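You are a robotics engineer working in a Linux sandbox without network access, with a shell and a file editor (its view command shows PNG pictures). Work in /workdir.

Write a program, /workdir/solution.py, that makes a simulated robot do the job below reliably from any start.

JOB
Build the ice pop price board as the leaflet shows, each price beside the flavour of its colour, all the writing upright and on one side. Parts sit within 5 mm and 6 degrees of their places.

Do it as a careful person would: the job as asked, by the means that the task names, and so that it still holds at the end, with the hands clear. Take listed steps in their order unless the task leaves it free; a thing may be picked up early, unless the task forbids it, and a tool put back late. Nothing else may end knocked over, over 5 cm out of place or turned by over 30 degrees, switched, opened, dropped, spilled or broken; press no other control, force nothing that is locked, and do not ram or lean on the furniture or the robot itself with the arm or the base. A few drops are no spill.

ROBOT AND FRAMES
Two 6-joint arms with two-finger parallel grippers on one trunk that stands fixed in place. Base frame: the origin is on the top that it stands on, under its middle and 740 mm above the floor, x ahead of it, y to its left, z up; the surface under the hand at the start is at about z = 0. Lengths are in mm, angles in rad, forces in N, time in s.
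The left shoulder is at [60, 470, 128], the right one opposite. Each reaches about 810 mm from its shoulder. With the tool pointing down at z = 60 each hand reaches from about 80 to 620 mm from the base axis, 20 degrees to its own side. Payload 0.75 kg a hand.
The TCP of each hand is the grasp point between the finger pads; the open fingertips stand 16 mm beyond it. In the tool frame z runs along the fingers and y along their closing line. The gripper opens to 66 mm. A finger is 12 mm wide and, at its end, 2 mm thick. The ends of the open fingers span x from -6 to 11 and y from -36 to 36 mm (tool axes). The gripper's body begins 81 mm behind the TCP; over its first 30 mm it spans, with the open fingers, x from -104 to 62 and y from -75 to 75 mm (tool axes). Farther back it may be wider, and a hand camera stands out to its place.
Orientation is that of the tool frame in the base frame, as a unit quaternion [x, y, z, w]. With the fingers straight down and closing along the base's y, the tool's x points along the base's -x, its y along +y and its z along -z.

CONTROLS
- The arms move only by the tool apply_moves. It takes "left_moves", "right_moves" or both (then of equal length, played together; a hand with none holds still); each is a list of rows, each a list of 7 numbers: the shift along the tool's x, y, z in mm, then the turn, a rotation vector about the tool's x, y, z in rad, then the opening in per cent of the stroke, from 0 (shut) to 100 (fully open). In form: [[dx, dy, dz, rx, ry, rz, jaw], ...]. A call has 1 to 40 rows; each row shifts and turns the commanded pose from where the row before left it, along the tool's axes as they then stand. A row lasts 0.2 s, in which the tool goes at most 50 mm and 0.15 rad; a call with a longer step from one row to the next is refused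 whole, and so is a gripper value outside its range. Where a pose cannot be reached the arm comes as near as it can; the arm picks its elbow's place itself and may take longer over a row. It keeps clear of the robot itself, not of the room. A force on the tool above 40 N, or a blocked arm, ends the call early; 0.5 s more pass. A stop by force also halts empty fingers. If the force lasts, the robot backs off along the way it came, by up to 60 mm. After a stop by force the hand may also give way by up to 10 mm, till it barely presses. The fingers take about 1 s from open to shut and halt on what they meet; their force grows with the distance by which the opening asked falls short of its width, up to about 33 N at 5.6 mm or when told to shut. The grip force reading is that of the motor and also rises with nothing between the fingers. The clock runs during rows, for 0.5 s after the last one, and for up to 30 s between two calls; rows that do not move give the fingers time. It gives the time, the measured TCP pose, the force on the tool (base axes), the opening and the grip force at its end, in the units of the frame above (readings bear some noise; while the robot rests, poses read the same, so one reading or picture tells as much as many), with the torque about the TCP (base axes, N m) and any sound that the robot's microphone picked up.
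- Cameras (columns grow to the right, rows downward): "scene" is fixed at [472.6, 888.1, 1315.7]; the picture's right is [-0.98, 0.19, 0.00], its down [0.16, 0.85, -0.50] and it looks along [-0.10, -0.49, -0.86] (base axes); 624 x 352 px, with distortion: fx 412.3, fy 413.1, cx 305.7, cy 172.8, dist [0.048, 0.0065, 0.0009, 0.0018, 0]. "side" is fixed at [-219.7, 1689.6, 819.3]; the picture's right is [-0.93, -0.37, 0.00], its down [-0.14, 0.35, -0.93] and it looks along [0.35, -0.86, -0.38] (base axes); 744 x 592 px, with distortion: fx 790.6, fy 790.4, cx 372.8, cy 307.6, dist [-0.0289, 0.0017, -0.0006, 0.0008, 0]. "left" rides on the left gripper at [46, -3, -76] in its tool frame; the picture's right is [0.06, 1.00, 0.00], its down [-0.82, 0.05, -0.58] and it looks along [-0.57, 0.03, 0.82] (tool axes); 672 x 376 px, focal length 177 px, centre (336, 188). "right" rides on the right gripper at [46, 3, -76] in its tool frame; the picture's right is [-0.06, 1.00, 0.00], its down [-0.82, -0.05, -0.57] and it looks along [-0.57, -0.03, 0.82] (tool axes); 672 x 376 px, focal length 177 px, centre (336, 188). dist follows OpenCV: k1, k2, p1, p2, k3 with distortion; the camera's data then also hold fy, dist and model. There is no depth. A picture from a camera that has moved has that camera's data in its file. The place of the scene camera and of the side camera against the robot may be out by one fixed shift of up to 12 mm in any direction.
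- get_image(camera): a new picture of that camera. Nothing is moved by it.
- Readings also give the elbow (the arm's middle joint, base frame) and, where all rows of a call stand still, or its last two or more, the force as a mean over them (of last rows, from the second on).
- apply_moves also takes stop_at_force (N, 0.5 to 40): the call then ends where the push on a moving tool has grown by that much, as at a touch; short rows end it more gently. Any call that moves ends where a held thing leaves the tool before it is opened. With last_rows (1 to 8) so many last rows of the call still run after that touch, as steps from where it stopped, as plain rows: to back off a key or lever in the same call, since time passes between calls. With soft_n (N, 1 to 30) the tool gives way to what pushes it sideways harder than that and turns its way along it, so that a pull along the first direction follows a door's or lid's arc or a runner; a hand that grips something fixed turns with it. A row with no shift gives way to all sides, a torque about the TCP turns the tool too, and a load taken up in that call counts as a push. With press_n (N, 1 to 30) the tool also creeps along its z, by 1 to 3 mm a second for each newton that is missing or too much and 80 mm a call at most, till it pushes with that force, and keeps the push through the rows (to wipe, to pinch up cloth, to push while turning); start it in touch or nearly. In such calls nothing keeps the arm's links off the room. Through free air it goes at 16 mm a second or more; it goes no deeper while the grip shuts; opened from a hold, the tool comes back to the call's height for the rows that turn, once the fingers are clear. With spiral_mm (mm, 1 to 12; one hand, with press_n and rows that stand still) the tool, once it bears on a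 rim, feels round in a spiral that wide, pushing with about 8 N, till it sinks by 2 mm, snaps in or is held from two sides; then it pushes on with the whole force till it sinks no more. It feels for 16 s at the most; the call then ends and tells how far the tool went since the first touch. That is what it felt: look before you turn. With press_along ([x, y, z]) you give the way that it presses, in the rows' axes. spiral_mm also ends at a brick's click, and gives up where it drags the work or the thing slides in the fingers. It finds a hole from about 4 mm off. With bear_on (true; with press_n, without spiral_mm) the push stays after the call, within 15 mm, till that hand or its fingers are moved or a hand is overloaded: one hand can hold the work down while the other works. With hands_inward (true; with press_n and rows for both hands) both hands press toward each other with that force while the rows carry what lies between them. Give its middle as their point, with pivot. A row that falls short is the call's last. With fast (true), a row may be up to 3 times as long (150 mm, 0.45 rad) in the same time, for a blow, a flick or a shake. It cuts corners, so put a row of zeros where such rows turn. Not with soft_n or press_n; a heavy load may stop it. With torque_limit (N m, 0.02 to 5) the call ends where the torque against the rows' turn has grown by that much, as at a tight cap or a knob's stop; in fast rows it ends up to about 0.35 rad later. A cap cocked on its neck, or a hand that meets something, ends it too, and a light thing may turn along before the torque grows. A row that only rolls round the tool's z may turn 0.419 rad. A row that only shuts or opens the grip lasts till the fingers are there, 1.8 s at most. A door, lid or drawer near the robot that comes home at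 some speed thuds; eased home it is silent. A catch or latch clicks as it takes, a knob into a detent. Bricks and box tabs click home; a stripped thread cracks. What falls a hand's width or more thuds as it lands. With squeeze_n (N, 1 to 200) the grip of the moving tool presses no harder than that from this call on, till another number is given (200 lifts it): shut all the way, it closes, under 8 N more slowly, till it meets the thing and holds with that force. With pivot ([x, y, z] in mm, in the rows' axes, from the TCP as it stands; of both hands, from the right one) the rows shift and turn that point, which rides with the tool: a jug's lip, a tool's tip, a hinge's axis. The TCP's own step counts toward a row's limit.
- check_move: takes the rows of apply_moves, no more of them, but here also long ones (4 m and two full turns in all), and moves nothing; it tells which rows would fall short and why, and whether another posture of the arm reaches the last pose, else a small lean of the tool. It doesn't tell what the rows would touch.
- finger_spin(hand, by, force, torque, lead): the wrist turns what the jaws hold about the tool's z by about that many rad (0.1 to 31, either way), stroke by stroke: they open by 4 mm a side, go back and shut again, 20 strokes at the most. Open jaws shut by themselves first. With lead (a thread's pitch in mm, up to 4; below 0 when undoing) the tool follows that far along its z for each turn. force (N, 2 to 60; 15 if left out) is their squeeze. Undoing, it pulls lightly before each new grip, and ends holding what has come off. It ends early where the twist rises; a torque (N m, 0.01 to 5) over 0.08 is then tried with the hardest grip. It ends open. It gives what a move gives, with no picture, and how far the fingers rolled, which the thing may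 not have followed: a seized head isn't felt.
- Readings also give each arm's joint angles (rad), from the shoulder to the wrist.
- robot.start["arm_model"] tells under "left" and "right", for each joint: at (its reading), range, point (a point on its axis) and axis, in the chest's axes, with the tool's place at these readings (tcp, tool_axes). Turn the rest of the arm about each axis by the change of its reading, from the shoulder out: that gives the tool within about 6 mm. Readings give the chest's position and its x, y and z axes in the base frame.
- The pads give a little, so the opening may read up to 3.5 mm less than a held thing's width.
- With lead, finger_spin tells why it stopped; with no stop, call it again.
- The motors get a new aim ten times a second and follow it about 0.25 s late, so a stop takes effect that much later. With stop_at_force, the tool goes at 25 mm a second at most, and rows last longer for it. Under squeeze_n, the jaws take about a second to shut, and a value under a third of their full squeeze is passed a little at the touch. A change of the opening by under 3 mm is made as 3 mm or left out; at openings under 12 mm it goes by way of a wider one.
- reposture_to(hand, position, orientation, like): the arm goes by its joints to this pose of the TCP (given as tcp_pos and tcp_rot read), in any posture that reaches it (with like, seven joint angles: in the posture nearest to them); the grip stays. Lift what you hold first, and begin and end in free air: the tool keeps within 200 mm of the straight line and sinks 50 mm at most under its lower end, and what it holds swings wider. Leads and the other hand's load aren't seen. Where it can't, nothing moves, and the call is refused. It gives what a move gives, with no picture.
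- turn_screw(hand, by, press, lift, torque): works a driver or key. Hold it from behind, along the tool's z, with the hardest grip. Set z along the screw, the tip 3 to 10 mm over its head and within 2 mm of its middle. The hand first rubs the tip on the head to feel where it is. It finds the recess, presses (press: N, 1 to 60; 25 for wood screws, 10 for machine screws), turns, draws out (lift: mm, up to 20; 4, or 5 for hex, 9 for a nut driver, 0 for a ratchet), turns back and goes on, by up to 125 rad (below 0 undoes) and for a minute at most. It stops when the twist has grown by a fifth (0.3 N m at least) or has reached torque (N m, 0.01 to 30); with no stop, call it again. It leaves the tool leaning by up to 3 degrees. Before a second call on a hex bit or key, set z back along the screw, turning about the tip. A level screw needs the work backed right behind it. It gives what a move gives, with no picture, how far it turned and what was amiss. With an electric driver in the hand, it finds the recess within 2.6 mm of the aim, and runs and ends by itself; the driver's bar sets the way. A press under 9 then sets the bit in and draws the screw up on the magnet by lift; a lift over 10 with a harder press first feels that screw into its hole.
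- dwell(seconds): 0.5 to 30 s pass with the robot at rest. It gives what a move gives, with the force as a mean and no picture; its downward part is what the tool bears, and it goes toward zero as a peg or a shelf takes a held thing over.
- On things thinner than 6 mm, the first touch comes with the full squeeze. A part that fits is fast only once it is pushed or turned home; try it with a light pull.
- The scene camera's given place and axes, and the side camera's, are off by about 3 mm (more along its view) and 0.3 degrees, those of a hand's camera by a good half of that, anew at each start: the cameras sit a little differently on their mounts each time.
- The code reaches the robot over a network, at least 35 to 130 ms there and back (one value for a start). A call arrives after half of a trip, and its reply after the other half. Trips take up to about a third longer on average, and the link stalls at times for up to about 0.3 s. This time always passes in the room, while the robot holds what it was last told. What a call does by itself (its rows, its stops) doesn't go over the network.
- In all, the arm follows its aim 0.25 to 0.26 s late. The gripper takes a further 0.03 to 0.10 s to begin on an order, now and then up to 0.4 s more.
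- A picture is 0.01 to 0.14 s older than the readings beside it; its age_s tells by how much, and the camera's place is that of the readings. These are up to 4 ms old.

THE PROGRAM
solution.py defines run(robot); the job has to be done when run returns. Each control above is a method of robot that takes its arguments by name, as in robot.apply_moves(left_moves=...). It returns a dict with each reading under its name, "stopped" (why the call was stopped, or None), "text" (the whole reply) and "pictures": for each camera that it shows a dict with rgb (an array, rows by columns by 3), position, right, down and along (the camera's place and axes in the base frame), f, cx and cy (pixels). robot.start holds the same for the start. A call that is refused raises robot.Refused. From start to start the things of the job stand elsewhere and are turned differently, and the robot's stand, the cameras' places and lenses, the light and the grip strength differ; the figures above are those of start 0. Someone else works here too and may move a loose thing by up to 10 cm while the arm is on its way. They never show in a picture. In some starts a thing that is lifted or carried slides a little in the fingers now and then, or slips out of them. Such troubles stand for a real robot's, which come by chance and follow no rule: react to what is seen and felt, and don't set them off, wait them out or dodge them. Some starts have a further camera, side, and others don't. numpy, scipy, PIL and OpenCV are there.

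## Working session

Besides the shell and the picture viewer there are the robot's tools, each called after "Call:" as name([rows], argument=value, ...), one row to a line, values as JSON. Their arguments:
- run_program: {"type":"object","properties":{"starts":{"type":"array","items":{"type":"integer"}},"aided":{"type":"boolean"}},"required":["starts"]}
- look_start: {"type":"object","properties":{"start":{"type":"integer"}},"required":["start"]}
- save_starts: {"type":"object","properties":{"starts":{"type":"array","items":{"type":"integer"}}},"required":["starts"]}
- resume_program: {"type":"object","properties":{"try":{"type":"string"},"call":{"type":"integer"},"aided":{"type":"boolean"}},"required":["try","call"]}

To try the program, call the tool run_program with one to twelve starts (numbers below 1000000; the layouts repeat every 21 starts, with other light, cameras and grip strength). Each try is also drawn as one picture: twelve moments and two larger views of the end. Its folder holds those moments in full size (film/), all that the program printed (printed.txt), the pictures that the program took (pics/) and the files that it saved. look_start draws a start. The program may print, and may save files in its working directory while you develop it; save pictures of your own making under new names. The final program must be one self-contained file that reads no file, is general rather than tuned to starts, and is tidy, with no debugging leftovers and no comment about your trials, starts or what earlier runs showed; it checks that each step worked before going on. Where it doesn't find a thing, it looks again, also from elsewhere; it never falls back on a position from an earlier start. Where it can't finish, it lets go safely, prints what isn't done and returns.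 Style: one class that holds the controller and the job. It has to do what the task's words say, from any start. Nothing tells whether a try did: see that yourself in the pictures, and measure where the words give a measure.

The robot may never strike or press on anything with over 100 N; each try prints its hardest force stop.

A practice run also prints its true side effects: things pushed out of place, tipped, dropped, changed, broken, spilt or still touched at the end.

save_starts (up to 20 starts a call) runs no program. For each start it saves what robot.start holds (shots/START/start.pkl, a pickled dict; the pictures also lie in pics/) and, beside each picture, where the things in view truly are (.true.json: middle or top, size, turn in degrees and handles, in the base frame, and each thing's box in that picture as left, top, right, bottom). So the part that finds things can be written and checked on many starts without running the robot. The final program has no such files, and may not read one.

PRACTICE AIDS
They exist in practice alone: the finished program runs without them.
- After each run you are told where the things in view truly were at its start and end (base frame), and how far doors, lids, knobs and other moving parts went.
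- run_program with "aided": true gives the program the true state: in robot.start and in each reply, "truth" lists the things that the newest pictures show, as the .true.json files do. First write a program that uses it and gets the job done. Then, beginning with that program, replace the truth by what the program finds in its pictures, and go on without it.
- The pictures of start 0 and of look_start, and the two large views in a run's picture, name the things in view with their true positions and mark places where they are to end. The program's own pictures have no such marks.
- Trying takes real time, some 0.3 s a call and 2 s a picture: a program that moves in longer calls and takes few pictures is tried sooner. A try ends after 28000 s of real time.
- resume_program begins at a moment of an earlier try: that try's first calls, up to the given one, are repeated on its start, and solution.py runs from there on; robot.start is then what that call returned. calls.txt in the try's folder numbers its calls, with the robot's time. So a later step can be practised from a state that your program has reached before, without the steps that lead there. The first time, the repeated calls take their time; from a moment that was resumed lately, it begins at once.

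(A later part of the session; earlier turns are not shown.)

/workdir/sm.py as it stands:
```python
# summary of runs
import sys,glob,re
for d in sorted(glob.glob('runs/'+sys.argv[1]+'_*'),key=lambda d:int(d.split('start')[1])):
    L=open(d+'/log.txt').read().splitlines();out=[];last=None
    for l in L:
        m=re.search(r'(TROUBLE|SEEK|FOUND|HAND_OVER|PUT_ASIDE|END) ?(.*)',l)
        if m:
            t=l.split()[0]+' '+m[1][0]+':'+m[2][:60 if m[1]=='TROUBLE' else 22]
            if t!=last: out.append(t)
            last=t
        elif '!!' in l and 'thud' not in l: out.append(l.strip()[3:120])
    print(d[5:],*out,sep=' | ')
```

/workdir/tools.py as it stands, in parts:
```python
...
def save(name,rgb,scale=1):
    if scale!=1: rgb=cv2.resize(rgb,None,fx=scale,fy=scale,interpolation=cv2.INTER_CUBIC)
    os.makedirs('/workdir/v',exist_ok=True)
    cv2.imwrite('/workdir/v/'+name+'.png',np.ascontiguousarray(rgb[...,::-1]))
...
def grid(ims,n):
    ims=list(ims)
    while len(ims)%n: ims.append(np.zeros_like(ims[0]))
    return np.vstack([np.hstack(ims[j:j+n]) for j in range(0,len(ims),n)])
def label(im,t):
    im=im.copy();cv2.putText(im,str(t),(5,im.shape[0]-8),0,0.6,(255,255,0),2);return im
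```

```bash
cd /workdir && cat src/8_job.py; python sm.py 021; cat seg.sh
```

```text
    # ------------------------------------------------------------ the board

    def seat_of(self, thing):
        """The thing's place in the frame of the foot."""
        if thing.kind == "post":
            return frame((SOCKETS[self.posts.index(thing)], 0, FOOT_TOP))
        if thing.kind == "headboard":
            return frame((0, 0, FOOT_TOP + POST_TOP))
        middle = np.mean(SOCKETS[:2] if thing.kind == "slat" else SOCKETS[1:])
        return frame((middle, 0, FOOT_TOP + ROW_HEIGHT * ROWS.index(thing.colour)))

    def levels(self, thing):
        """Heights above its place: the highest at which the thing may be let go, and that of the first touch."""
        if thing.kind in ENTRY:
            return 0, ENTRY[thing.kind]
        below = ROW_HEIGHT * ROWS.index(thing.colour)
        return max(0, POST_TOP - 34 - below), PIN_TOP - below

    def goal(self, thing, height=0):
        """The thing's pose at this height above its place, lined up with the posts that take it."""
        pose = raised(self.foot.pose @ self.seat_of(thing), height)
        if thing.kind == "post":
            return pose
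        posts = {"slat": self.posts[:2], "tile": self.posts[1:], "headboard": self.posts[::2]}[thing.kind]
        level = min(self.seat_of(thing)[2, 3] - FOOT_TOP + height, POST_TOP)
        first, last = (moved(post.pose, level * Z) for post in posts)
        along = unit((last - first) * (1, 1, 0))
        return from_axes(along, np.cross(Z, along), Z, np.r_[(first + last)[:2] / 2, pose[2, 3]])

    def way_in(self, thing, end):
        """Poses from above the thing's place to where it is well in. A slat or tile has little play, so it comes
        tilted: this end (-1 or 1) goes into its groove and presses that post aside, then the other end comes down."""
        entry = self.levels(thing)[1]
        if thing.kind in ENTRY:
            return np.array([self.goal(thing, height) for height in (entry + 25, entry + 9, entry + 5, 0)])
        corner = end * SHAPES[thing.kind][0, :, 0].max()
        return np.array([self.goal(thing, entry + height) @ frame((corner + end * shift) * X, lift / 2 / corner * Y) @ frame(-corner * X)
                         for height, shift, lift in TILTED_ENTRY])

    def lag_behind(self, thing, pose):
        """How far the thing is above this pose, at the corner of its underside where that is most."""
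        underside = marks(thing.kind)[:4]
        return (moved(self.pose(thing), underside) - moved(pose, underside))[:, 2].max()

    def insert(self, thing):
        hand, grasp = thing.holder, self.arms[thing.holder].grasp
        release, entry = self.levels(thing)
        if self.place_strain(hand, thing, self.holds(hand, thing)).argmin():
            self.turn_frame(thing, HALF_TURN)

        def tools(end):
            return self.tool_for(thing, self.way_in(thing, end))

        def lowest(obstacles):
            """The deepest pose of the tool from which it can let the thing go."""
            poses = self.tool_for(thing, np.array([self.goal(thing, height) for height in np.linspace(release, 0, int(release / 4) + 1)]))
            q = self.joints(hand, poses)
            clear = (self.room(hand, q, obstacles, gap=grasp.width + 14).min(0) > 5) & (spare(q) > 0)
            return poses[max(0, np.cumprod(clear).sum() - 1)]

        self.attempt = hand, self.tool_for(thing, self.goal(thing))
        costs = {end: self.strain(hand, tools(end)[:4], 0, [0], self.obstacles(), grasp.width).max() for end in (-1, 1)}
        ends = sorted(costs, key=lambda end: costs[end] + end * np.sign(self.seat_of(thing)[0, 3]) * -0.5)
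        ends = ends[:1 + int(np.isfinite(costs[ends[1]]))]
        swept = np.array([lowest(self.obstacles())] + [tools(end)[2] for end in ends])
        swept = np.concatenate(self.body(hand, self.joints(hand, swept)))
        self.travel(hand, tools(ends[0])[0], keep_off=swept)
        underside = marks(thing.kind)[:4]
        points = np.vstack([moved(self.goal(thing, height), underside) for height in (entry - 10, entry + 20)])
        self.set_opening(OTHER[hand], STROKE)
        observer = self.face_toward(points, [thing, self.foot] + [post for post in self.posts if post.base is self.foot],
                                    np.outer((-1, 1), self.foot.pose[:3, 1]), max(140, 0.75 * np.ptp(underside)), swept)
        self.loosen(self.foot, doubt_of((0.5, 0.5, 0), (0, 0, 0.003)))
        self.check_grip(thing, observer)
        if self.foot.misses > 1:
            raise RuntimeError("the foot doesn't show where it was")
        for end in np.resize(ends, 4):
            self.glide(hand, tools(end)[1])
            self.check_grip(thing, observer)
            self.settle(hand, tools(end)[2], 1.0, 5)
            self.glide(hand, tools(end)[3:], step=7, free=False)
            self.check_grip(thing, observer)
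            if self.lag_behind(thing, self.way_in(thing, end)[-1]) < 7:
                break
            self.rise(hand, 36)
        else:
            raise RuntimeError(f"the {thing.name} doesn't go in")
        if thing.kind in ENTRY:
            self.glide(hand, self.tool_for(thing, self.goal(thing, -6)), free=False)
        else:
            self.glide(hand, lowest(np.concatenate([self.obstacles(), self.other_arm(hand)])), free=False)
        thing.base, thing.seat = self.foot, self.seat_of(thing)
        self.let_go(thing, self.goal(thing), SOCKET_DOUBT + doubt_of((0.5, 0.5, 1.5), 0))

    def is_seated(self, thing):
        if thing.pose is None or thing.holder or self.foot.pose is None:
            return False
        turns = (np.eye(4), HALF_TURN)[:1 + (thing.kind == "post" or not thing.oriented)]
        misses = twist(inv(self.foot.pose @ self.seat_of(thing)) @ thing.pose @ np.array(turns))
        return ((norm(misses[:, :3], axis=1) < 4.5) & (norm(misses[:, 3:], axis=1) < np.radians(5.5))).any()

    def strays(self):
        """The things on the table that have lately not shown where they were."""
        return [thing for thing in self.things if thing.misses and thing.pose is not None and not thing.holder and thing.base is None]

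    def withdraw(self):
        """Takes both hands clear of each other and of what is on the table."""
        for hand in self.free_hands():
            if self.room(hand, self.arms[hand].q[None], self.other_arm(hand))[1, 0] < 15:
                self.set_opening(hand, max(self.arms[hand].opening, self.arms[hand].gap + 10))
                self.rise(hand, HANDOVER_WAY, -self.tool(hand)[:3, 2])
        for hand, arm in self.arms.items():
            for _ in range(7):
                if self.room(hand, arm.q[None], np.concatenate([self.obstacles(), self.unknown()]))[1, 0] < 15:
                    self.rise(hand, 30)

    def install(self, thing):
        """Puts the thing in its place, starting over from wherever it is when a step fails."""
        self.failures = []
        for attempt in range(8):
            self.attempt = None
            try:
                if attempt:
                    self.withdraw()
                for other in self.strays():
                    if other is not thing and other.misses > (0 if attempt else 1):
                        self.locate(other)
                if not thing.holder and (thing.pose is None or thing.misses):
                    self.locate(thing)
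                if not self.is_seated(thing):
                    self.fetch(thing)
                    self.insert(thing)
                    if not (self.examine(thing, np.outer((-1, 1), self.foot.pose[:3, 1])) and self.is_seated(thing)):
                        thing.misses += 1
                        raise RuntimeError(f"the {thing.name} doesn't show in its place")
                thing.base, thing.seat = self.foot, self.seat_of(thing)
                return
            except (RuntimeError, self.robot.Refused) as trouble:
                print(trouble)
                self.failures.append(self.attempt)
        raise RuntimeError(f"the {thing.name} can't be put in its place")

    def direct_cost(self, thing, without=()):
        return self.plan_direct(thing, {hand: self.holds(hand, thing, without) for hand in HANDS})[0]

    def assign_posts(self):
        """Orders the posts so that each is within easy reach of a hand that serves its socket."""
        costs, posts = np.zeros((3, 3)), self.posts
        for shift in range(3):
            self.posts = posts[-shift:] + posts[:-shift]
            for socket, post in enumerate(self.posts):
                costs[(socket - shift) % 3, socket] = min(self.direct_cost(post, without=posts), 99)
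        self.posts = [posts[index] for index in min(permutations(range(3)), key=lambda order: norm(costs[order, range(3)]))]

    def prepare(self):
        """Finds all the things and the side on which each bears its writing."""
        for hand in HANDS:
            self.synchronise(hand)
        for _ in range(3):
            if self.clutter is UNSURVEYED:
                self.survey_table()
        if self.foot.pose is None:
            raise RuntimeError("the foot is nowhere to be seen")
        self.locate(self.block)
        for thing in self.pieces + [self.headboard]:
            self.locate(thing)
            self.orient(thing)
        self.assign_posts()

    def assemble(self):
        self.prepare()
        for _ in self.posts:
            waiting = [post for post in self.posts if post.base is not self.foot]
            self.install(min(waiting, key=lambda post: 0 if post.pose is None else self.direct_cost(post)))
        for thing in self.pieces + [self.headboard]:
            self.install(thing)
        self.inspect()

    def inspect(self):
        """Measures the whole board once more from its front."""
        parts = self.riders(self.foot)
        for thing in parts:
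            self.loosen(thing, doubt_of(1, 0.01))
        for x in SOCKETS[::2]:
            self.look_at(moved(self.foot.pose, x / 2 * X + solid(70, 0, (FOOT_TOP, FOOT_TOP + POST_TOP + 40))), parts,
                         -self.foot.pose[:3, 1], 190)

    def clear_hands(self):
        """Sets down what the hands still hold and takes them away from the board."""
        self.withdraw()
        for arm in self.arms.values():
            if arm.load:
                self.put_aside(arm.load)
        self.park_all()

    def build(self):
        for step in (self.assemble, self.clear_hands, self.clear_hands):
            try:
                step()
            except (RuntimeError, self.robot.Refused) as trouble:
                print(trouble)
        undone = [thing.name for thing in self.posts + self.pieces + [self.headboard] if not self.is_seated(thing)]
        print("Not in place: " + ", ".join(undone) if undone else "The price board is built.")


def run(robot):
    PriceBoard(robot).build()
021_start44 | 874 E:cpu 81 pics 164
021_start47 | call 364 right hand out of reach, row 3 (row 3: the arm would meet the robot's body; short by 11.0 mm and 0.0 rad) | 673 T:the right hand doesn't reach the pink tile in this way | call 371 right hand out of reach, row 3 (row 3: the arm would meet the robot's body; short by 12.0 mm and 0.0 rad) | 690 T:the right hand doesn't reach the pink tile in this way | 933 E:cpu 110 pics 164
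021_start51 | call 369 stopped in row 6 (left hand): the held thing left the tool; the commanded pose is now the measured one None | 672 T:the pink slat has slipped out of the left hand | 675 S:pink slat | 712 F:pink slat 414.6 314.0  | 978 E:cpu 110 pics 176
021_start52 | 883 E:cpu 96 pics 159
021_start53 | 1024 E:cpu 107 pics 176
021_start55 | 110 S:green slat | 146 F:green slat 122.0 59.9  | 925 E:cpu 103 pics 185
021_start57 | 335 S:pink slat | 376 F:pink slat 495.4 295.8  | 827 S:yellow tile | 869 F:yellow tile 314.3 -56. | 944 T:the pink slat has slipped out of the left hand | 944 S:pink slat | 974 F:pink slat 414.8 172.0  | 993 H:pink slat 15.0 0.0 22. | 1270 E:cpu 144 pics 243
021_start59 | 922 E:cpu 104 pics 180
seg () 
{ 
    awk -v a=$2 -v b=$3 '{t=($1=="!!")?t:$1+0} t>=a&&t<=b' runs/$1/log.txt | sed -E 's/ +/ /g; s/; the commanded pose is now the measured one//' | cut -c1-${W:-150}
}
```

```bash
cd /workdir && . ./seg.sh; W=190; seg 021_start57 770 1270 | grep -v ' mv '
```

```text
 774 c423 pic 153 right ok 2 bad foot:0.22/10/4
 781 c427 INSERT yellow tile
 789 c430 pic 154 left ok 4 bad p3:0.32/19/0 HELD 1.00/40 d -1.0 -0.8 2.6 | -0.0 0.5 -0.1
 789 c431 pic 155 right ok 6 bad bt:0.07/13/0 HELD 0.91/84 d 0.2 0.0 -0.9 | 0.2 0.2 0.2
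 789 c431 grip -0.0 0.1 1.0 | 0.1 -0.3 0.0 gap 16.8 to goal 2.2 -1.2 0.0 | 0.6 -8.9 0.2 h 140.7
 790 c433 pic 156 left ok 4 bad p3:0.37/21/1 HELD 1.00/41 d -0.2 -0.2 0.3 | -0.0 0.0 -0.2
 790 c434 pic 157 right ok 5 bad bt:0.58/12/1 HELD 0.90/83 d 0.2 0.1 -0.5 | 0.1 0.1 0.1
 790 c434 grip -0.1 0.1 1.1 | 0.2 -0.4 0.0 gap 16.8 to goal 1.4 0.1 0.0 | 0.1 -9.4 -0.1 h 124.0
 797 c438 pic 158 left ok 4 bad p3:0.45/21/1 HELD 1.00/22 d -0.4 -0.3 -0.5 | 0.0 0.2 -0.0
 797 c439 pic 159 right ok 6 bad HELD 0.95/56 d 0.3 0.0 0.3 | 0.1 -0.7 -0.0
 797 c439 grip -0.6 0.1 0.9 | 0.2 0.1 0.0 gap 16.8 to goal -1.6 -0.2 0.0 | -0.4 -0.6 -0.2 h 81.2
 797 c439 DIP yellow tile -0.3
 798 c440 LET_GO yellow tile 
 804 c444 pic 160 left ok 5 bad p2:0.42/41/1 p3:0.05/26/0 bt:0.05/12/0 yt:0.00/19/0
 806 c446 pic 161 left ok 6 bad p2:0.37/41/4 p3:0.08/27/0 bt:0.22/12/3 yt:0.04/16/0
 806 c446 WITHDRAW
 806 c446 LOCATE yellow tile
 811 c448 pic 162 right ok 4 bad p3:0.51/60/2 p1:0.57/15/0 yt:0.59/27/0
 812 c450 pic 163 right ok 4 bad p2:0.45/58/1 p3:0.58/58/1 bs:0.07/14/0 bt:0.00/12/0 yt:0.59/20/9
 812 c450 LOCATE foot
 818 c452 pic 164 right ok 6 bad bs:0.00/11/0 p3:0.52/41/3
 823 c454 pic 165 right ok 2 bad p2:0.46/43/0 p3:0.48/54/1 yt:0.30/17/1
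 827 c456 pic 166 right ok 3 bad p2:0.52/24/0 p3:0.39/46/1 yt:0.23/24/4
 827 c456 SEEK yellow tile
 836 c459 pic 167 left ok 7 bad bs:0.00/14/0 bt:0.11/14/1
 840 c461 pic 168 left ok 4 bad
 843 c463 pic 169 right ok 4 bad bt:0.00/8/0
 849 c465 pic 170 right ok 6 bad
 849 c465 RECOGNISE yellow tile 
 849 c465 guess yellow tile 0.64~(316 -54 159) 0.49~(309 -57 111) 0.47~(314 -51 164)
 858 c469 guess yellow tile 0.81~(313 -58 144) 0.63~(313 -63 111) 0.57(312 -61 120)
 869 c471 pic 173 right ok 5 bad p2:0.57/51/1 p3:0.40/90/1
 869 c471 FOUND yellow tile 314.3 -56.9 144.8 x 0.14 -0.77 -0.62 z 0.11 -0.61 0.78
 869 c471 SEAT yellow tile 8.2 -0.8 28.0 | 59.2 0.1 -170.0
 872 c473 pic 174 left ok 6 bad p3:0.03/21/0 bt:0.26/24/4
 872 c473 turn yellow tile -1 -1 1
 872 c473 faces yellow tile {-1: (1.38, 0.194)} True like 0.91 0.44 ref 0.86
 872 c473 plan 5.1 right None cpu 2
 872 c473 PICK right yellow tile 0.0 0.0 29.0 | 180.0 0.0 0.0 lean 0 open 34
 891 c478 pic 175 right ok 5 bad p2:0.43/55/2 p3:0.53/48/4
 897 c482 INSERT yellow tile
 906 c485 pic 176 left ok 5 bad p2:0.46/38/2 p3:0.42/43/1 bt:0.13/22/0 HELD 1.00/35 d 1.6 -1.0 3.2 | 0.2 -0.2 -0.0
 906 c486 pic 177 right ok 7 bad HELD 1.00/80 d -0.8 0.4 -0.7 | -0.0 0.1 0.3
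 906 c486 grip -1.0 0.1 1.6 | -0.1 -0.1 0.2 gap 16.8 to goal 2.5 -1.0 0.0 | 0.0 -10.1 0.2 h 144.2
 907 c488 pic 178 left ok 5 bad p2:0.44/38/1 p3:0.41/43/1 bt:0.06/22/1 HELD 0.95/33 d 0.3 -0.2 0.6 | 0.1 -0.1 -0.0
 907 c489 pic 179 right ok 7 bad HELD 0.99/80 d -0.8 0.1 -0.6 | -0.0 -0.0 -0.0
 907 c489 grip -1.0 0.1 1.7 | -0.1 -0.2 0.2 gap 16.8 to goal 1.9 -1.0 0.0 | 0.0 -10.0 0.1 h 124.0
 913 c492 pic 180 left ok 5 bad p2:0.39/32/2 p3:0.44/43/0 bs:0.30/8/0 bt:0.19/22/0 HELD 0.87/28 d 0.1 -0.2 0.9 | 0.0 0.4 -0.0
 913 c493 pic 181 right ok 7 bad p3:0.46/60/1 HELD 0.91/70 d -0.3 -0.0 -0.9 | -0.0 -0.4 0.1
 913 c493 grip -1.0 0.1 1.9 | -0.1 -0.1 0.3 gap 16.8 to goal -0.2 -0.2 0.0 | -0.0 0.1 0.2 h 82.5
 913 c493 DIP yellow tile 0.6
 914 c494 LET_GO yellow tile 
 920 c498 pic 182 left ok 7 bad p2:0.30/41/4 p3:0.38/42/3 bt:0.05/12/0 yt:0.08/26/0
 922 c500 pic 183 left ok 5 bad p2:0.14/31/3 p3:0.27/40/2 bt:0.05/12/1 yt:0.00/19/1
 922 c500 WITHDRAW
 922 c500 LOCATE yellow tile
 925 c502 pic 184 right ok 3 bad p2:0.53/50/2 p3:0.59/32/0
 925 c502 SEAT yellow tile 1.0 2.8 -0.5 | -0.3 0.1 4.4
 925 c502 INSTALL pink slat
 925 c502 SEAT pink slat 442.9 -243.5 -136.8 | 0.1 -0.0 29.3
 925 c502 faces pink slat {-1: (0.62, 0.128), 1: (0.37, 0.004)} True like 0.96 0.20 ref 0.73
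 925 c502 plan 6.9 left f cpu 2
 925 c502 PICK left pink slat 0.0 0.0 29.0 | 180.0 0.0 0.0 lean 0 open 34
 934 c505 pic 185 left ok 2 bad foot:0.44/7/2
 940 c509 SET_DOWN pink slat 
 !! call 510 stopped in row 10 (left hand): the held thing left the tool thud
 944 c510 TROUBLE the pink slat has slipped out of the left hand
 944 c510 WITHDRAW
 944 c510 LOCATE pink slat
 944 c510 SEEK pink slat
 949 c514 pic 186 right ok 2 bad p2:0.00/9/0 p3:0.41/35/2 yt:0.14/9/0
 952 c516 pic 187 left ok 4 bad
 955 c518 pic 188 left ok 3 bad
 957 c520 pic 189 right ok 5 bad p3:0.41/38/1
 957 c520 RECOGNISE pink slat 
 957 c520 guess pink slat 0.91(414 171 9) 0.73(416 171 15) 0.72(416 171 15)
 968 c524 guess pink slat 0.90(414 171 9) 0.61(415 171 16) 0.57(415 171 16)
 974 c526 pic 192 left ok 3 bad
 974 c526 FOUND pink slat 414.8 172.0 8.3 x 0.75 0.66 -0.00 z -0.66 0.75 -0.00
 974 c526 SEAT pink slat 322.3 -149.6 -128.2 | -81.2 46.1 -46.0
 974 c526 turn pink slat -1 1 -1
 974 c526 faces pink slat {-1: (1.14, 0.102)} True like 0.84 0.19 ref 0.73
 974 c526 plan 15.4 left f cpu 4
 974 c526 PICK left pink slat -50.0 -10.5 16.0 | 0.0 127.3 127.3 lean 0 open 48
 986 c529 pic 193 left ok 3 bad foot:0.47/31/1 bt:0.50/9/0
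 993 c533 HAND_OVER pink slat 15.0 0.0 22.0 | 180.0 0.0 0.0 lean 0 open 34 
 1002 c537 pic 194 right ok 4 bad yt:0.09/31/0 bt:0.06/12/0 HELD 1.00/47 d -0.9 0.9 -0.6 | -0.1 0.3 2.9
 1002 c538 pic 195 left ok 2 bad HELD 0.87/65 d 0.4 0.2 0.3 | 0.1 -0.0 0.1
 1002 c538 grip -0.8 0.0 0.1 | -0.1 -3.0 -0.1 gap 30.8 to goal 244.0 141.2 0.0 | -20.3 -56.3 57.1 h 5.5
 1003 c540 pic 196 right ok 2 bad p3:0.59/25/2 yt:0.07/14/1 bt:0.09/11/0 HELD 1.00/49 d -0.0 0.0 -0.0 | -0.1 0.1 -0.0
 1003 c541 pic 197 left ok 2 bad HELD 0.87/66 d 0.1 -0.1 0.1 | 0.0 -0.0 0.0
 1003 c541 grip -0.8 -0.0 0.1 | -0.1 -3.0 -0.1 gap 30.8 to goal 244.0 141.3 0.0 | -20.5 -56.2 57.1 h 5.6
 1010 c547 pic 198 left ok 3 bad HELD 1.00/46 d 0.8 0.8 0.2 | -0.0 -0.1 -0.8
 1010 c548 pic 199 right ok 3 bad HELD 0.97/45 d -0.7 -0.0 0.1 | 0.0 0.2 -0.3
 1010 c548 grip 0.4 0.1 -0.0 | -0.0 0.1 -1.0 gap 16.8 to goal 243.7 141.0 0.0 | -20.4 -56.3 56.5 h 5.4
 1010 c548 plan 0.0 right None cpu 0
 1010 c548 INSERT pink slat
 1024 c552 pic 200 left ok 3 bad p2:0.47/11/5 p3:0.29/10/0 HELD 0.98/22 d 0.8 -0.4 0.3 | 0.0 -0.2 0.1
 1024 c553 pic 201 right ok 3 bad HELD 0.80/40 d -0.7 -0.2 -0.1 | -0.0 -0.0 0.2
 1024 c553 grip 0.3 0.0 0.2 | -0.0 -0.1 -0.8 gap 16.8 to goal 3.6 -0.7 0.0 | 0.3 -4.3 0.6 h 109.2
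 1025 c555 pic 202 left ok 3 bad p2:0.58/11/4 p3:0.19/10/1 HELD 0.90/46 d -0.2 -0.6 -0.1 | 0.0 -0.0 -0.0
 1025 c556 pic 203 right ok 3 bad HELD 0.80/40 d -0.4 -0.1 -0.0 | -0.1 0.0 0.0
 1025 c556 grip 0.4 -0.0 0.3 | 0.1 -0.1 -0.8 gap 16.8 to goal 1.9 -1.2 0.0 | -0.3 -4.1 0.0 h 95.2
 1031 c560 pic 204 left ok 3 bad p2:0.54/10/3 p3:0.38/10/1 HELD 1.00/35 d -0.3 -0.8 0.2 | 0.4 -1.1 -0.0
 1031 c561 pic 205 right ok 4 bad HELD 0.84/47 d 0.1 0.1 -0.2 | -0.1 -0.1 0.1
 1031 c561 grip 0.9 0.0 0.4 | -0.1 -1.3 -0.7 gap 16.8 to goal -2.6 -1.4 0.0 | -0.0 -1.1 -0.2 h 50.8
 1031 c561 DIP pink slat 2.4
 1033 c562 LET_GO pink slat 
 1044 c566 pic 206 right ok 6 bad p2:0.43/29/0 p1:0.39/32/2
 1044 c566 SEAT pink slat -3.0 0.9 -1.9 | -0.3 0.3 0.7
 1044 c566 INSTALL pink tile
 1044 c566 SEAT pink tile 90.9 129.6 -136.3 | -0.0 -0.1 147.5
 1044 c566 faces pink tile {1: (1.18, 0.007), -1: (0.61, 0.154)} True None
 1044 c566 plan 2.1 right None cpu 3
 1044 c566 PICK right pink tile 0.0 0.0 29.0 | 179.3 0.0 15.7 lean 0 open 34
 1058 c570 pic 207 right ok 5 bad yt:0.00/7/0 bt:0.06/10/0
 1064 c574 INSERT pink tile
 1074 c577 pic 208 left ok 5 bad p2:0.30/28/2 p3:0.58/30/11 yt:0.12/29/0 HELD 1.00/41 d -1.2 -1.0 2.2 | 0.0 0.5 0.1
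 1074 c578 pic 209 right ok 5 bad p3:0.60/12/0 HELD 0.96/43 d -0.0 0.3 -0.8 | -0.2 0.0 -0.2
 1074 c578 grip 0.3 0.1 1.6 | 0.2 0.6 0.2 gap 16.8 to goal 1.5 1.5 0.0 | 0.0 -9.4 0.0 h 109.5
 1076 c580 pic 210 left ok 5 bad p2:0.25/28/1 p3:0.35/29/0 yt:0.12/29/0 HELD 0.97/27 d 0.1 -0.1 -0.5 | 0.0 -0.2 0.0
 1076 c581 pic 211 right ok 6 bad HELD 0.89/46 d -0.2 0.1 0.2 | 0.0 0.4 -0.1
 1076 c581 grip 0.5 0.1 1.2 | 0.2 0.8 0.2 gap 16.8 to goal 2.2 -1.0 0.0 | 0.2 -9.4 -0.3 h 92.9
 1082 c584 pic 212 left ok 5 bad p2:0.39/25/7 p3:0.34/28/0 yt:0.09/29/1 HELD 0.90/19 d 0.4 -0.3 0.8 | 0.1 -0.4 -0.0
 1082 c585 pic 213 right ok 7 bad HELD 0.85/44 d -0.2 -0.0 0.1 | -0.1 0.5 -0.1
 1082 c585 grip -0.4 0.1 2.0 | 0.2 0.9 0.2 gap 16.8 to goal -1.5 -1.6 0.0 | -0.2 0.2 0.2 h 51.9
 1082 c585 DIP pink tile 2.1
 1083 c586 LET_GO pink tile 
 1088 c590 pic 214 left ok 7 bad bs:0.50/8/0 yt:0.50/19/6
 1088 c590 SEAT pink tile -0.0 -0.8 -0.4 | 0.6 -0.2 0.4
 1088 c590 INSTALL white slat
 1088 c590 SEAT white slat 413.7 -96.9 -168.5 | -0.0 0.2 169.5
 1088 c590 faces white slat {-1: (0.87, 0.185), 1: (1.23, 0.005)} True None
 1088 c590 plan 7.0 left f cpu 3
 1088 c590 PICK left white slat 0.0 0.0 29.0 | 180.0 0.0 0.0 lean 0 open 34
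 1098 c593 pic 215 left ok 1 bad
 1104 c597 SET_DOWN white slat 
 1112 c599 pic 216 left ok 5 bad bt:0.25/11/4 HELD 0.97/38 d 1.4 -0.0 1.2 | -0.0 0.9 0.1
 1112 c599 grip -1.8 -0.0 0.6 | 0.0 1.3 0.1 gap 16.8 to goal 251.1 113.1 0.0 | 0.1 0.0 -48.9 h -108.8
 1115 c601 LET_GO white slat 
 1118 c603 LOCATE white slat
 1121 c605 pic 217 left ok 6 bad
 1121 c605 faces white slat {-1: (0.87, 0.185), 1: (1.23, 0.005)} True None
 1121 c605 plan 1.0 right None cpu 4
 1121 c605 PICK right white slat 0.0 0.0 29.0 | 0.0 180.0 0.0 lean 0 open 34
 1135 c609 pic 218 right ok 4 bad bt:0.54/9/1
 1142 c613 INSERT white slat
 1152 c617 pic 219 left ok 8 bad HELD 1.00/15 d -0.3 0.1 1.1 | 0.1 0.8 0.0
 1152 c618 pic 220 right ok 2 bad HELD 0.87/38 d 0.4 -0.1 -0.1 | 0.2 -0.7 0.1
 1152 c618 grip 0.5 0.1 2.2 | 0.2 0.2 0.1 gap 16.8 to goal 1.6 1.0 0.0 | 0.3 -3.5 -0.2 h 77.4
 1154 c620 pic 221 left ok 8 bad HELD 1.00/19 d -0.6 -0.3 -0.9 | -0.0 0.6 0.1
 1154 c621 pic 222 right ok 4 bad HELD 0.83/37 d 0.1 -0.0 0.8 | 0.0 -0.9 -0.0
 1154 c621 grip -0.2 0.1 1.8 | 0.2 0.6 0.1 gap 16.8 to goal 2.2 0.6 0.0 | -0.1 -4.6 0.2 h 61.4
 1160 c625 pic 223 left ok 8 bad HELD 0.98/47 d -0.4 -0.3 0.1 | -0.3 1.0 -0.1
 1160 c626 pic 224 right ok 5 bad p2:0.00/10/0 HELD 0.83/37 d 0.7 -0.0 0.3 | 0.0 -0.1 0.0
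 1160 c626 grip 0.6 0.1 2.2 | -0.1 -0.3 0.1 gap 16.8 to goal -0.5 -0.6 0.0 | -0.4 0.8 0.2 h 19.7
 1160 c626 DIP white slat 2.9
 1161 c627 LET_GO white slat 
 1168 c631 pic 225 right ok 8 bad bs:0.56/21/2 p1:0.50/32/1 bt:0.15/14/1
 1168 c631 SEAT white slat -0.6 -0.7 -0.2 | -1.9 -0.5 -0.4
 1168 c631 INSTALL white tile
 1168 c631 SEAT white tile -182.4 255.1 -168.1 | 0.0 0.0 -127.6
 1168 c631 faces white tile {1: (1.12, 0.005), -1: (0.59, 0.189)} True None
 1168 c631 plan 1.1 right None cpu 2
 1168 c631 PICK right white tile 0.0 0.0 29.0 | 0.0 170.0 0.0 lean 0 open 34
 1180 c634 pic 226 right ok 1 bad foot:0.00/8/6
 1186 c638 INSERT white tile
 1203 c642 pic 227 left ok 10 bad yt:0.52/13/7 HELD 1.00/30 d 0.4 0.3 1.7 | -0.0 0.6 -0.0
 1203 c643 pic 228 right ok 5 bad yt:0.00/8/0 HELD 0.89/61 d 0.2 -0.3 0.1 | -0.1 -0.2 -0.1
 1203 c643 grip -0.4 0.0 0.8 | -0.1 -0.6 -0.2 gap 16.8 to goal 4.2 4.8 0.0 | 0.8 -8.7 -0.1 h 78.6
 1204 c645 pic 229 left ok 10 bad bs:0.50/8/0 HELD 1.00/19 d -0.4 0.0 0.0 | -0.0 0.2 -0.0
 1204 c646 pic 230 right ok 5 bad HELD 0.87/58 d 0.2 -0.1 -0.1 | -0.0 0.1 0.0
 1204 c646 grip -0.2 0.1 0.8 | -0.1 -0.9 -0.2 gap 16.8 to goal 1.4 1.4 0.0 | 0.1 -9.2 -0.3 h 60.8
 1210 c649 pic 231 left ok 9 bad bs:0.55/8/0 yt:0.46/17/0 HELD 1.00/12 d 0.1 -0.0 0.6 | 0.0 -0.4 -0.0
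 1210 c650 pic 232 right ok 4 bad ws:0.00/17/0 HELD 0.92/61 d -0.3 -0.0 -0.5 | 0.0 -0.3 0.1
 1210 c650 grip -0.8 0.1 1.1 | -0.0 -0.2 -0.1 gap 16.8 to goal -1.9 -0.5 0.0 | 0.1 -0.7 -0.1 h 20.5
 1210 c650 DIP white tile 2.9
 1211 c651 LET_GO white tile 
 1217 c655 pic 233 left ok 10 bad yt:0.52/17/0 bt:0.53/9/3
 1217 c655 SEAT white tile -1.3 -2.5 -1.1 | -0.7 0.2 -0.1
 1217 c655 INSTALL headboard
 1217 c655 SEAT headboard -307.5 -110.3 -202.4 | 0.1 0.1 68.0
 1217 c655 faces headboard {1: (0.51, 0.009), -1: (1.26, 0.172)} True None
 1217 c655 plan 0.2 right None cpu 1
 1217 c655 PICK right headboard 0.0 0.0 50.0 | 179.0 0.0 18.8 lean 0 open 24
 1224 c658 pic 234 right ok 1 bad
 1230 c662 INSERT headboard
 1238 c665 pic 235 left ok 11 bad HELD 1.00/57 d 1.8 0.5 0.8 | 0.3 0.1 -0.4
 1238 c666 pic 236 right ok 2 bad HELD 0.78/57 d -0.0 -0.1 0.3 | -0.0 -0.0 0.3
 1238 c666 grip -1.6 0.0 0.2 | -0.2 0.1 -0.1 gap 7.2 to goal 0.4 -0.2 0.0 | 0.5 0.2 -0.2 h 38.2
 1240 c668 pic 237 left ok 11 bad HELD 1.00/53 d 0.4 0.3 -0.6 | -0.0 -0.1 -0.1
 1240 c669 pic 238 right ok 3 bad HELD 0.79/57 d -0.1 -0.0 0.3 | -0.0 0.1 0.0
 1240 c669 grip -1.7 0.0 -0.1 | -0.2 0.1 -0.1 gap 7.2 to goal 0.6 -2.1 0.0 | -0.1 0.1 -0.1 h 21.5
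 1245 c674 pic 239 left ok 11 bad HELD 0.98/65 d -0.8 -0.3 0.3 | 0.0 1.3 -0.1
 1245 c675 pic 240 right ok 3 bad HELD 0.85/59 d -0.1 -0.1 -0.0 | -0.0 0.0 0.1
 1245 c675 grip -1.9 -0.0 0.3 | -0.2 1.4 -0.1 gap 7.2 to goal 0.1 -0.1 0.0 | -0.2 1.1 0.4 h 3.5
 1245 c675 DIP headboard 6.4
 1246 c676 LET_GO headboard 
 1254 c680 pic 241 right ok 5 bad
 1254 c680 SEAT headboard -2.1 -0.7 0.4 | -0.2 -0.3 0.6
 1254 c680 INSPECT
 1259 c682 pic 242 left ok 10 bad foot:0.40/27/0
 1262 c684 pic 243 left ok 7 bad
 1262 c684 WITHDRAW
 1270 c686 WITHDRAW
 1270 c686 SEAT post 1 -1.3 -0.1 0.1 | -0.2 -0.4 -0.1
 1270 c686 SEAT post 2 0.0 -0.1 0.4 | 0.2 -0.1 -0.4
 1270 c686 SEAT post 3 0.1 0.6 -0.1 | 0.3 -0.0 1.0
 1270 c686 SEAT green slat -1.0 0.1 -0.9 | -1.0 -0.1 -0.2
 1270 c686 SEAT green tile 0.8 -0.6 -1.3 | -0.3 -0.0 -0.2
 1270 c686 SEAT brown slat -1.9 0.3 -0.4 | -1.1 -0.0 -0.1
 1270 c686 SEAT brown tile -3.6 0.3 -0.5 | -0.1 1.4 4.2
 1270 c686 SEAT yellow slat -1.6 -0.6 0.4 | -0.1 0.0 -0.2
 1270 c686 SEAT yellow tile 0.6 2.6 -0.7 | -0.4 0.3 4.3
 1270 c686 SEAT pink slat -4.7 -1.7 -0.3 | 0.2 -0.1 -0.1
 1270 c686 SEAT pink tile 0.1 -0.1 -0.8 | 1.1 -0.1 0.2
 1270 c686 SEAT white slat -0.3 -0.6 -0.2 | -1.3 -0.1 0.1
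 1270 c686 SEAT white tile -1.4 -2.4 -1.1 | 0.0 0.1 -0.1
 1270 c686 SEAT headboard -1.6 0.2 0.4 | 0.0 -0.3 0.5
 1270 c686 END cpu 144 pics 243
```

```bash
cd /workdir && cat sh.py; python sh.py 021_start57 160,182,183,184 0.6
```

```text
# sh.py run pic[,pic..] [scale] [x0,y0,x1,y1 in 2x pixels]
import sys,cv2,glob,numpy as np
from tools import *
d=glob.glob('runs/'+sys.argv[1])[0];k=float(sys.argv[3]) if len(sys.argv)>3 else .5;ims=[]
for n in sys.argv[2].split(','):
    im=cv2.imread(d+'/o%03d.jpg'%int(n))[...,::-1]
    if len(sys.argv)>4:
        a=list(map(int,sys.argv[4].split(',')));im=im[a[1]:a[3],a[0]:a[2]]
    ims.append(label(cv2.resize(im,None,fx=k,fy=k,interpolation=cv2.INTER_AREA if k<1 else cv2.INTER_CUBIC),n))
save('g',grid(ims,min(len(ims),max(1,1500//ims[0].shape[1]))))
```

View /workdir/v/g.png

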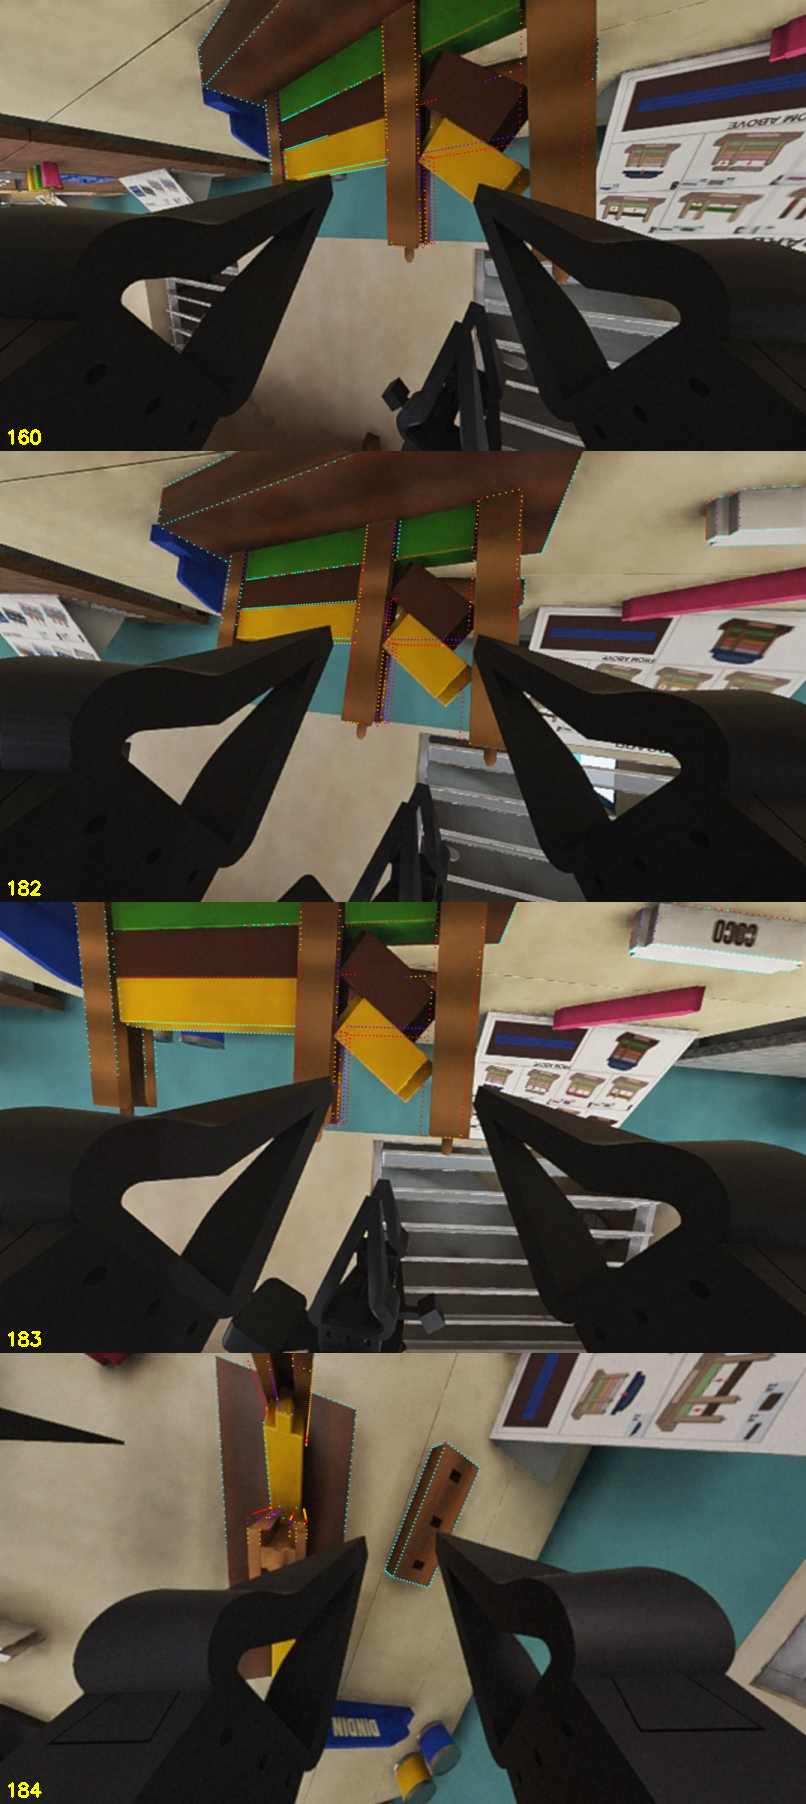

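```bash
cd /workdir && . ./seg.sh; W=170; seg 021_start57 660 775 | grep -A40 'INSERT brown tile' | head -48; grep -l "doesn't show in its place" runs/0{17,18,19,20,21}*/printed.txt | xargs grep "doesn't show in its place"
```

```text
runs/020_start59/printed.txt:the post 2 doesn't show in its place
runs/020_start59/printed.txt:the brown slat doesn't show in its place
runs/021_start44/printed.txt:the brown tile doesn't show in its place
runs/021_start57/printed.txt:the brown tile doesn't show in its place
runs/021_start57/printed.txt:the yellow tile doesn't show in its place
runs/021_start57/printed.txt:the yellow tile doesn't show in its place
```

```bash
cd /workdir && . ./seg.sh; W=170; for r in 021_start57 021_start44; do echo == $r; grep -n -A32 'INSERT brown tile' runs/$r/log.txt | sed -E 's/ +/ /g' | cut -c1-170 | grep -v 'grip\|HELD'; done; echo; grep -A36 'INSERT brown slat' runs/020_start59/log.txt | sed -E 's/ +/ /g' | cut -c1-170 | grep -v 'grip\|HELD'
```

```text
== 021_start57
381: 617 c344 INSERT brown tile
387- 633 c352 mv r 3 z 279 miss -1.0 -1.5 1.1 | 0.3 F -2 -4 -3
391- 635 c355 mv r 1 z 274 miss 0.4 -1.4 -1.9 | 0.3 F 4 6 2
392- 636 c356 mv r 1 z 273 miss 0.7 -0.4 -2.3 | 0.2 F 3 4 2
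393- 636 c357 mv r 1 z 277 miss 0.4 -0.3 1.5 | 0.4 F 2 4 1
394- 638 c358 mv r 1 z 276 miss -0.9 0.6 0.7 | 0.2 F -1 0 1
395- 638 c359 mv r 1 z 276 miss 0.7 -1.1 0.2 | 0.5 F 1 1 0
396- 643 c360 mv r 17 z 239 miss -1.5 -0.1 5.2 | 0.8 F 3 4 6
400- 643 c362 DIP brown tile 6.2
401- 644 c363 mv r 3 z 207 miss -3.4 -0.7 4.0 | 0.4 F 3 0 0
402- 644 c363 LET_GO brown tile 
403- 647 c365 mv r 5 z 268 miss 0.2 -0.4 1.6 | 0.2 F -3 -6 -3
404- 650 c366 mv l 10 z 122 miss -0.3 1.0 -1.4 | 0.3 F -1 4 -1
405- 650 c367 pic 135 left ok 7 bad p3:0.50/36/4 bt:0.24/29/1
406- 657 c369 pic 136 left ok 7 bad p3:0.00/25/0 bt:0.34/36/2
407- 657 c369 WITHDRAW
408- 657 c369 LOCATE brown tile
409- 660 c370 mv l 5 z 117 miss -1.4 0.2 0.1 | 0.2 F -0 2 0
410- 660 c371 pic 137 left ok 5 bad p3:0.28/30/10 bt:0.37/30/1
411- 664 c373 pic 138 right ok 5 bad p3:0.54/53/1 bt:0.58/19/0
412- 664 c373 LOCATE foot
413- 668 c375 pic 139 right ok 6 bad p3:0.57/26/1
== 021_start44
294: 483 c270 INSERT brown tile
295- 486 c271 mv l 11 z 323 miss -3.2 -1.0 3.2 | 1.4 F 2 -1 1
299- 500 c277 mv r 2 z 260 miss -0.9 0.4 0.1 | 0.3 F -2 -4 -3
303- 501 c280 mv r 1 z 252 miss -0.6 -0.7 -4.0 | 0.6 F 2 2 2
304- 502 c281 mv r 1 z 258 miss -1.9 -1.1 1.7 | 0.4 F -2 -1 -1
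305- 503 c282 mv r 1 z 258 miss -0.4 0.1 1.7 | 0.3 F 1 2 1
306- 504 c283 mv r 1 z 257 miss -0.6 0.0 1.4 | 0.4 F 3 4 1
307- 505 c284 mv r 1 z 256 miss 0.8 1.4 0.5 | 0.4 F 3 3 0
308- 509 c285 mv r 17 z 213 miss -1.1 2.1 -1.3 | 0.3 F 1 1 2
312- 509 c287 DIP brown tile -1.0
313- 511 c288 mv r 2 z 192 miss -2.1 0.7 -4.1 | 0.4 F 3 5 2
314- 511 c288 LET_GO brown tile 
315- 514 c290 mv r 5 z 261 miss -1.6 2.4 0.2 | 0.2 F -4 -5 -4
316- 516 c291 mv l 4 z 141 miss 0.0 -1.1 -0.2 | 0.3 F -0 0 1
317- 516 c292 pic 104 left ok 6 bad bt:0.40/32/1
318- 517 c293 mv l 4 z 165 miss 1.5 2.2 -2.9 | 0.3 F 1 -4 -1
319- 517 c294 pic 105 left ok 6 bad bt:0.56/23/0
320- 517 c294 WITHDRAW
321- 517 c294 LOCATE brown tile
322- 523 c296 pic 106 left ok 7 bad bs:0.08/12/3
323- 523 c296 SEAT brown tile 0.7 1.5 -1.2 | -0.3 0.2 0.3
324- 523 c296 INSTALL yellow slat
325- 523 c296 SEAT yellow slat -122.2 -220.6 -104.2 | -0.0 0.1 168.3
326- 523 c296 faces yellow slat {-1: (0.78, 0.122)} True None

 485 c240 INSERT brown slat
 488 c241 mv l 11 z 264 miss -3.8 3.4 -3.8 | 0.9 F -3 7 -4
 492 c243 mv r 6 z 233 miss 0.1 -7.2 -4.1 | 0.9 F -1 -3 -2
 493 c246 mv l 2 z 241 miss 1.9 0.9 -8.4 | 1.0 F 3 -6 2
 494 c249 mv l 1 z 242 miss 1.5 0.0 -3.6 | 0.3 F 3 -6 1
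 495 c250 mv l 1 z 243 miss 0.9 0.4 -2.2 | 0.3 F 3 -6 1
 496 c251 mv l 1 z 244 miss 0.2 0.5 -1.4 | 0.3 F 4 -7 2
 497 c252 mv l 1 z 245 miss 0.6 -1.1 -1.1 | 0.3 F 3 -6 1
 498 c253 mv l 1 z 245 miss 0.6 -1.1 -1.1 | 0.3 F 3 -6 1
 502 c254 mv l 13 z 214 miss 0.5 1.2 7.1 | 0.7 F 1 -2 1
 502 c256 DIP brown slat 7.9
 503 c257 mv l 3 z 255 miss -2.2 0.1 5.7 | 0.4 F -2 8 -3
 504 c258 mv l 1 z 250 miss 0.8 -1.5 0.7 | 0.3 F 3 -8 2
 506 c261 mv l 1 z 246 miss 0.3 -0.1 0.4 | 0.4 F 1 -7 2
 509 c262 mv l 13 z 213 miss -1.0 1.9 6.2 | 1.0 F 0 -1 2
 509 c264 DIP brown slat 6.9
 511 c265 mv l 5 z 154 miss -1.5 1.1 5.2 | 1.0 F -0 -1 0
 511 c265 LET_GO brown slat 
 515 c267 mv l 8 z 267 miss -1.6 -0.2 6.1 | 0.5 F -2 7 -4
 517 c268 mv r 7 z 130 miss -0.5 -0.9 0.3 | 0.4 F -1 -4 -0
 517 c269 pic 98 right ok 7 bad foot:0.50/33/9 bs:0.48/28/3
 524 c271 pic 99 right ok 6 bad bs:0.38/43/3
```

```bash
cd /workdir && python - <<'E'
import cv2,numpy as np
from tools import *
ims=[]
for r,n in (('021_start57',135),('021_start57',136),('021_start44',104),('021_start44',105),('020_start59',98),('020_start59',99)):
    im=cv2.imread(f'runs/{r}/o{n:03d}.jpg')[...,::-1]
    ims.append(label(np.ascontiguousarray(im[0:520,300:1050]),f'{r} {n}'))
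save('g',grid(ims,2))
E
```

```text
(no output)
```

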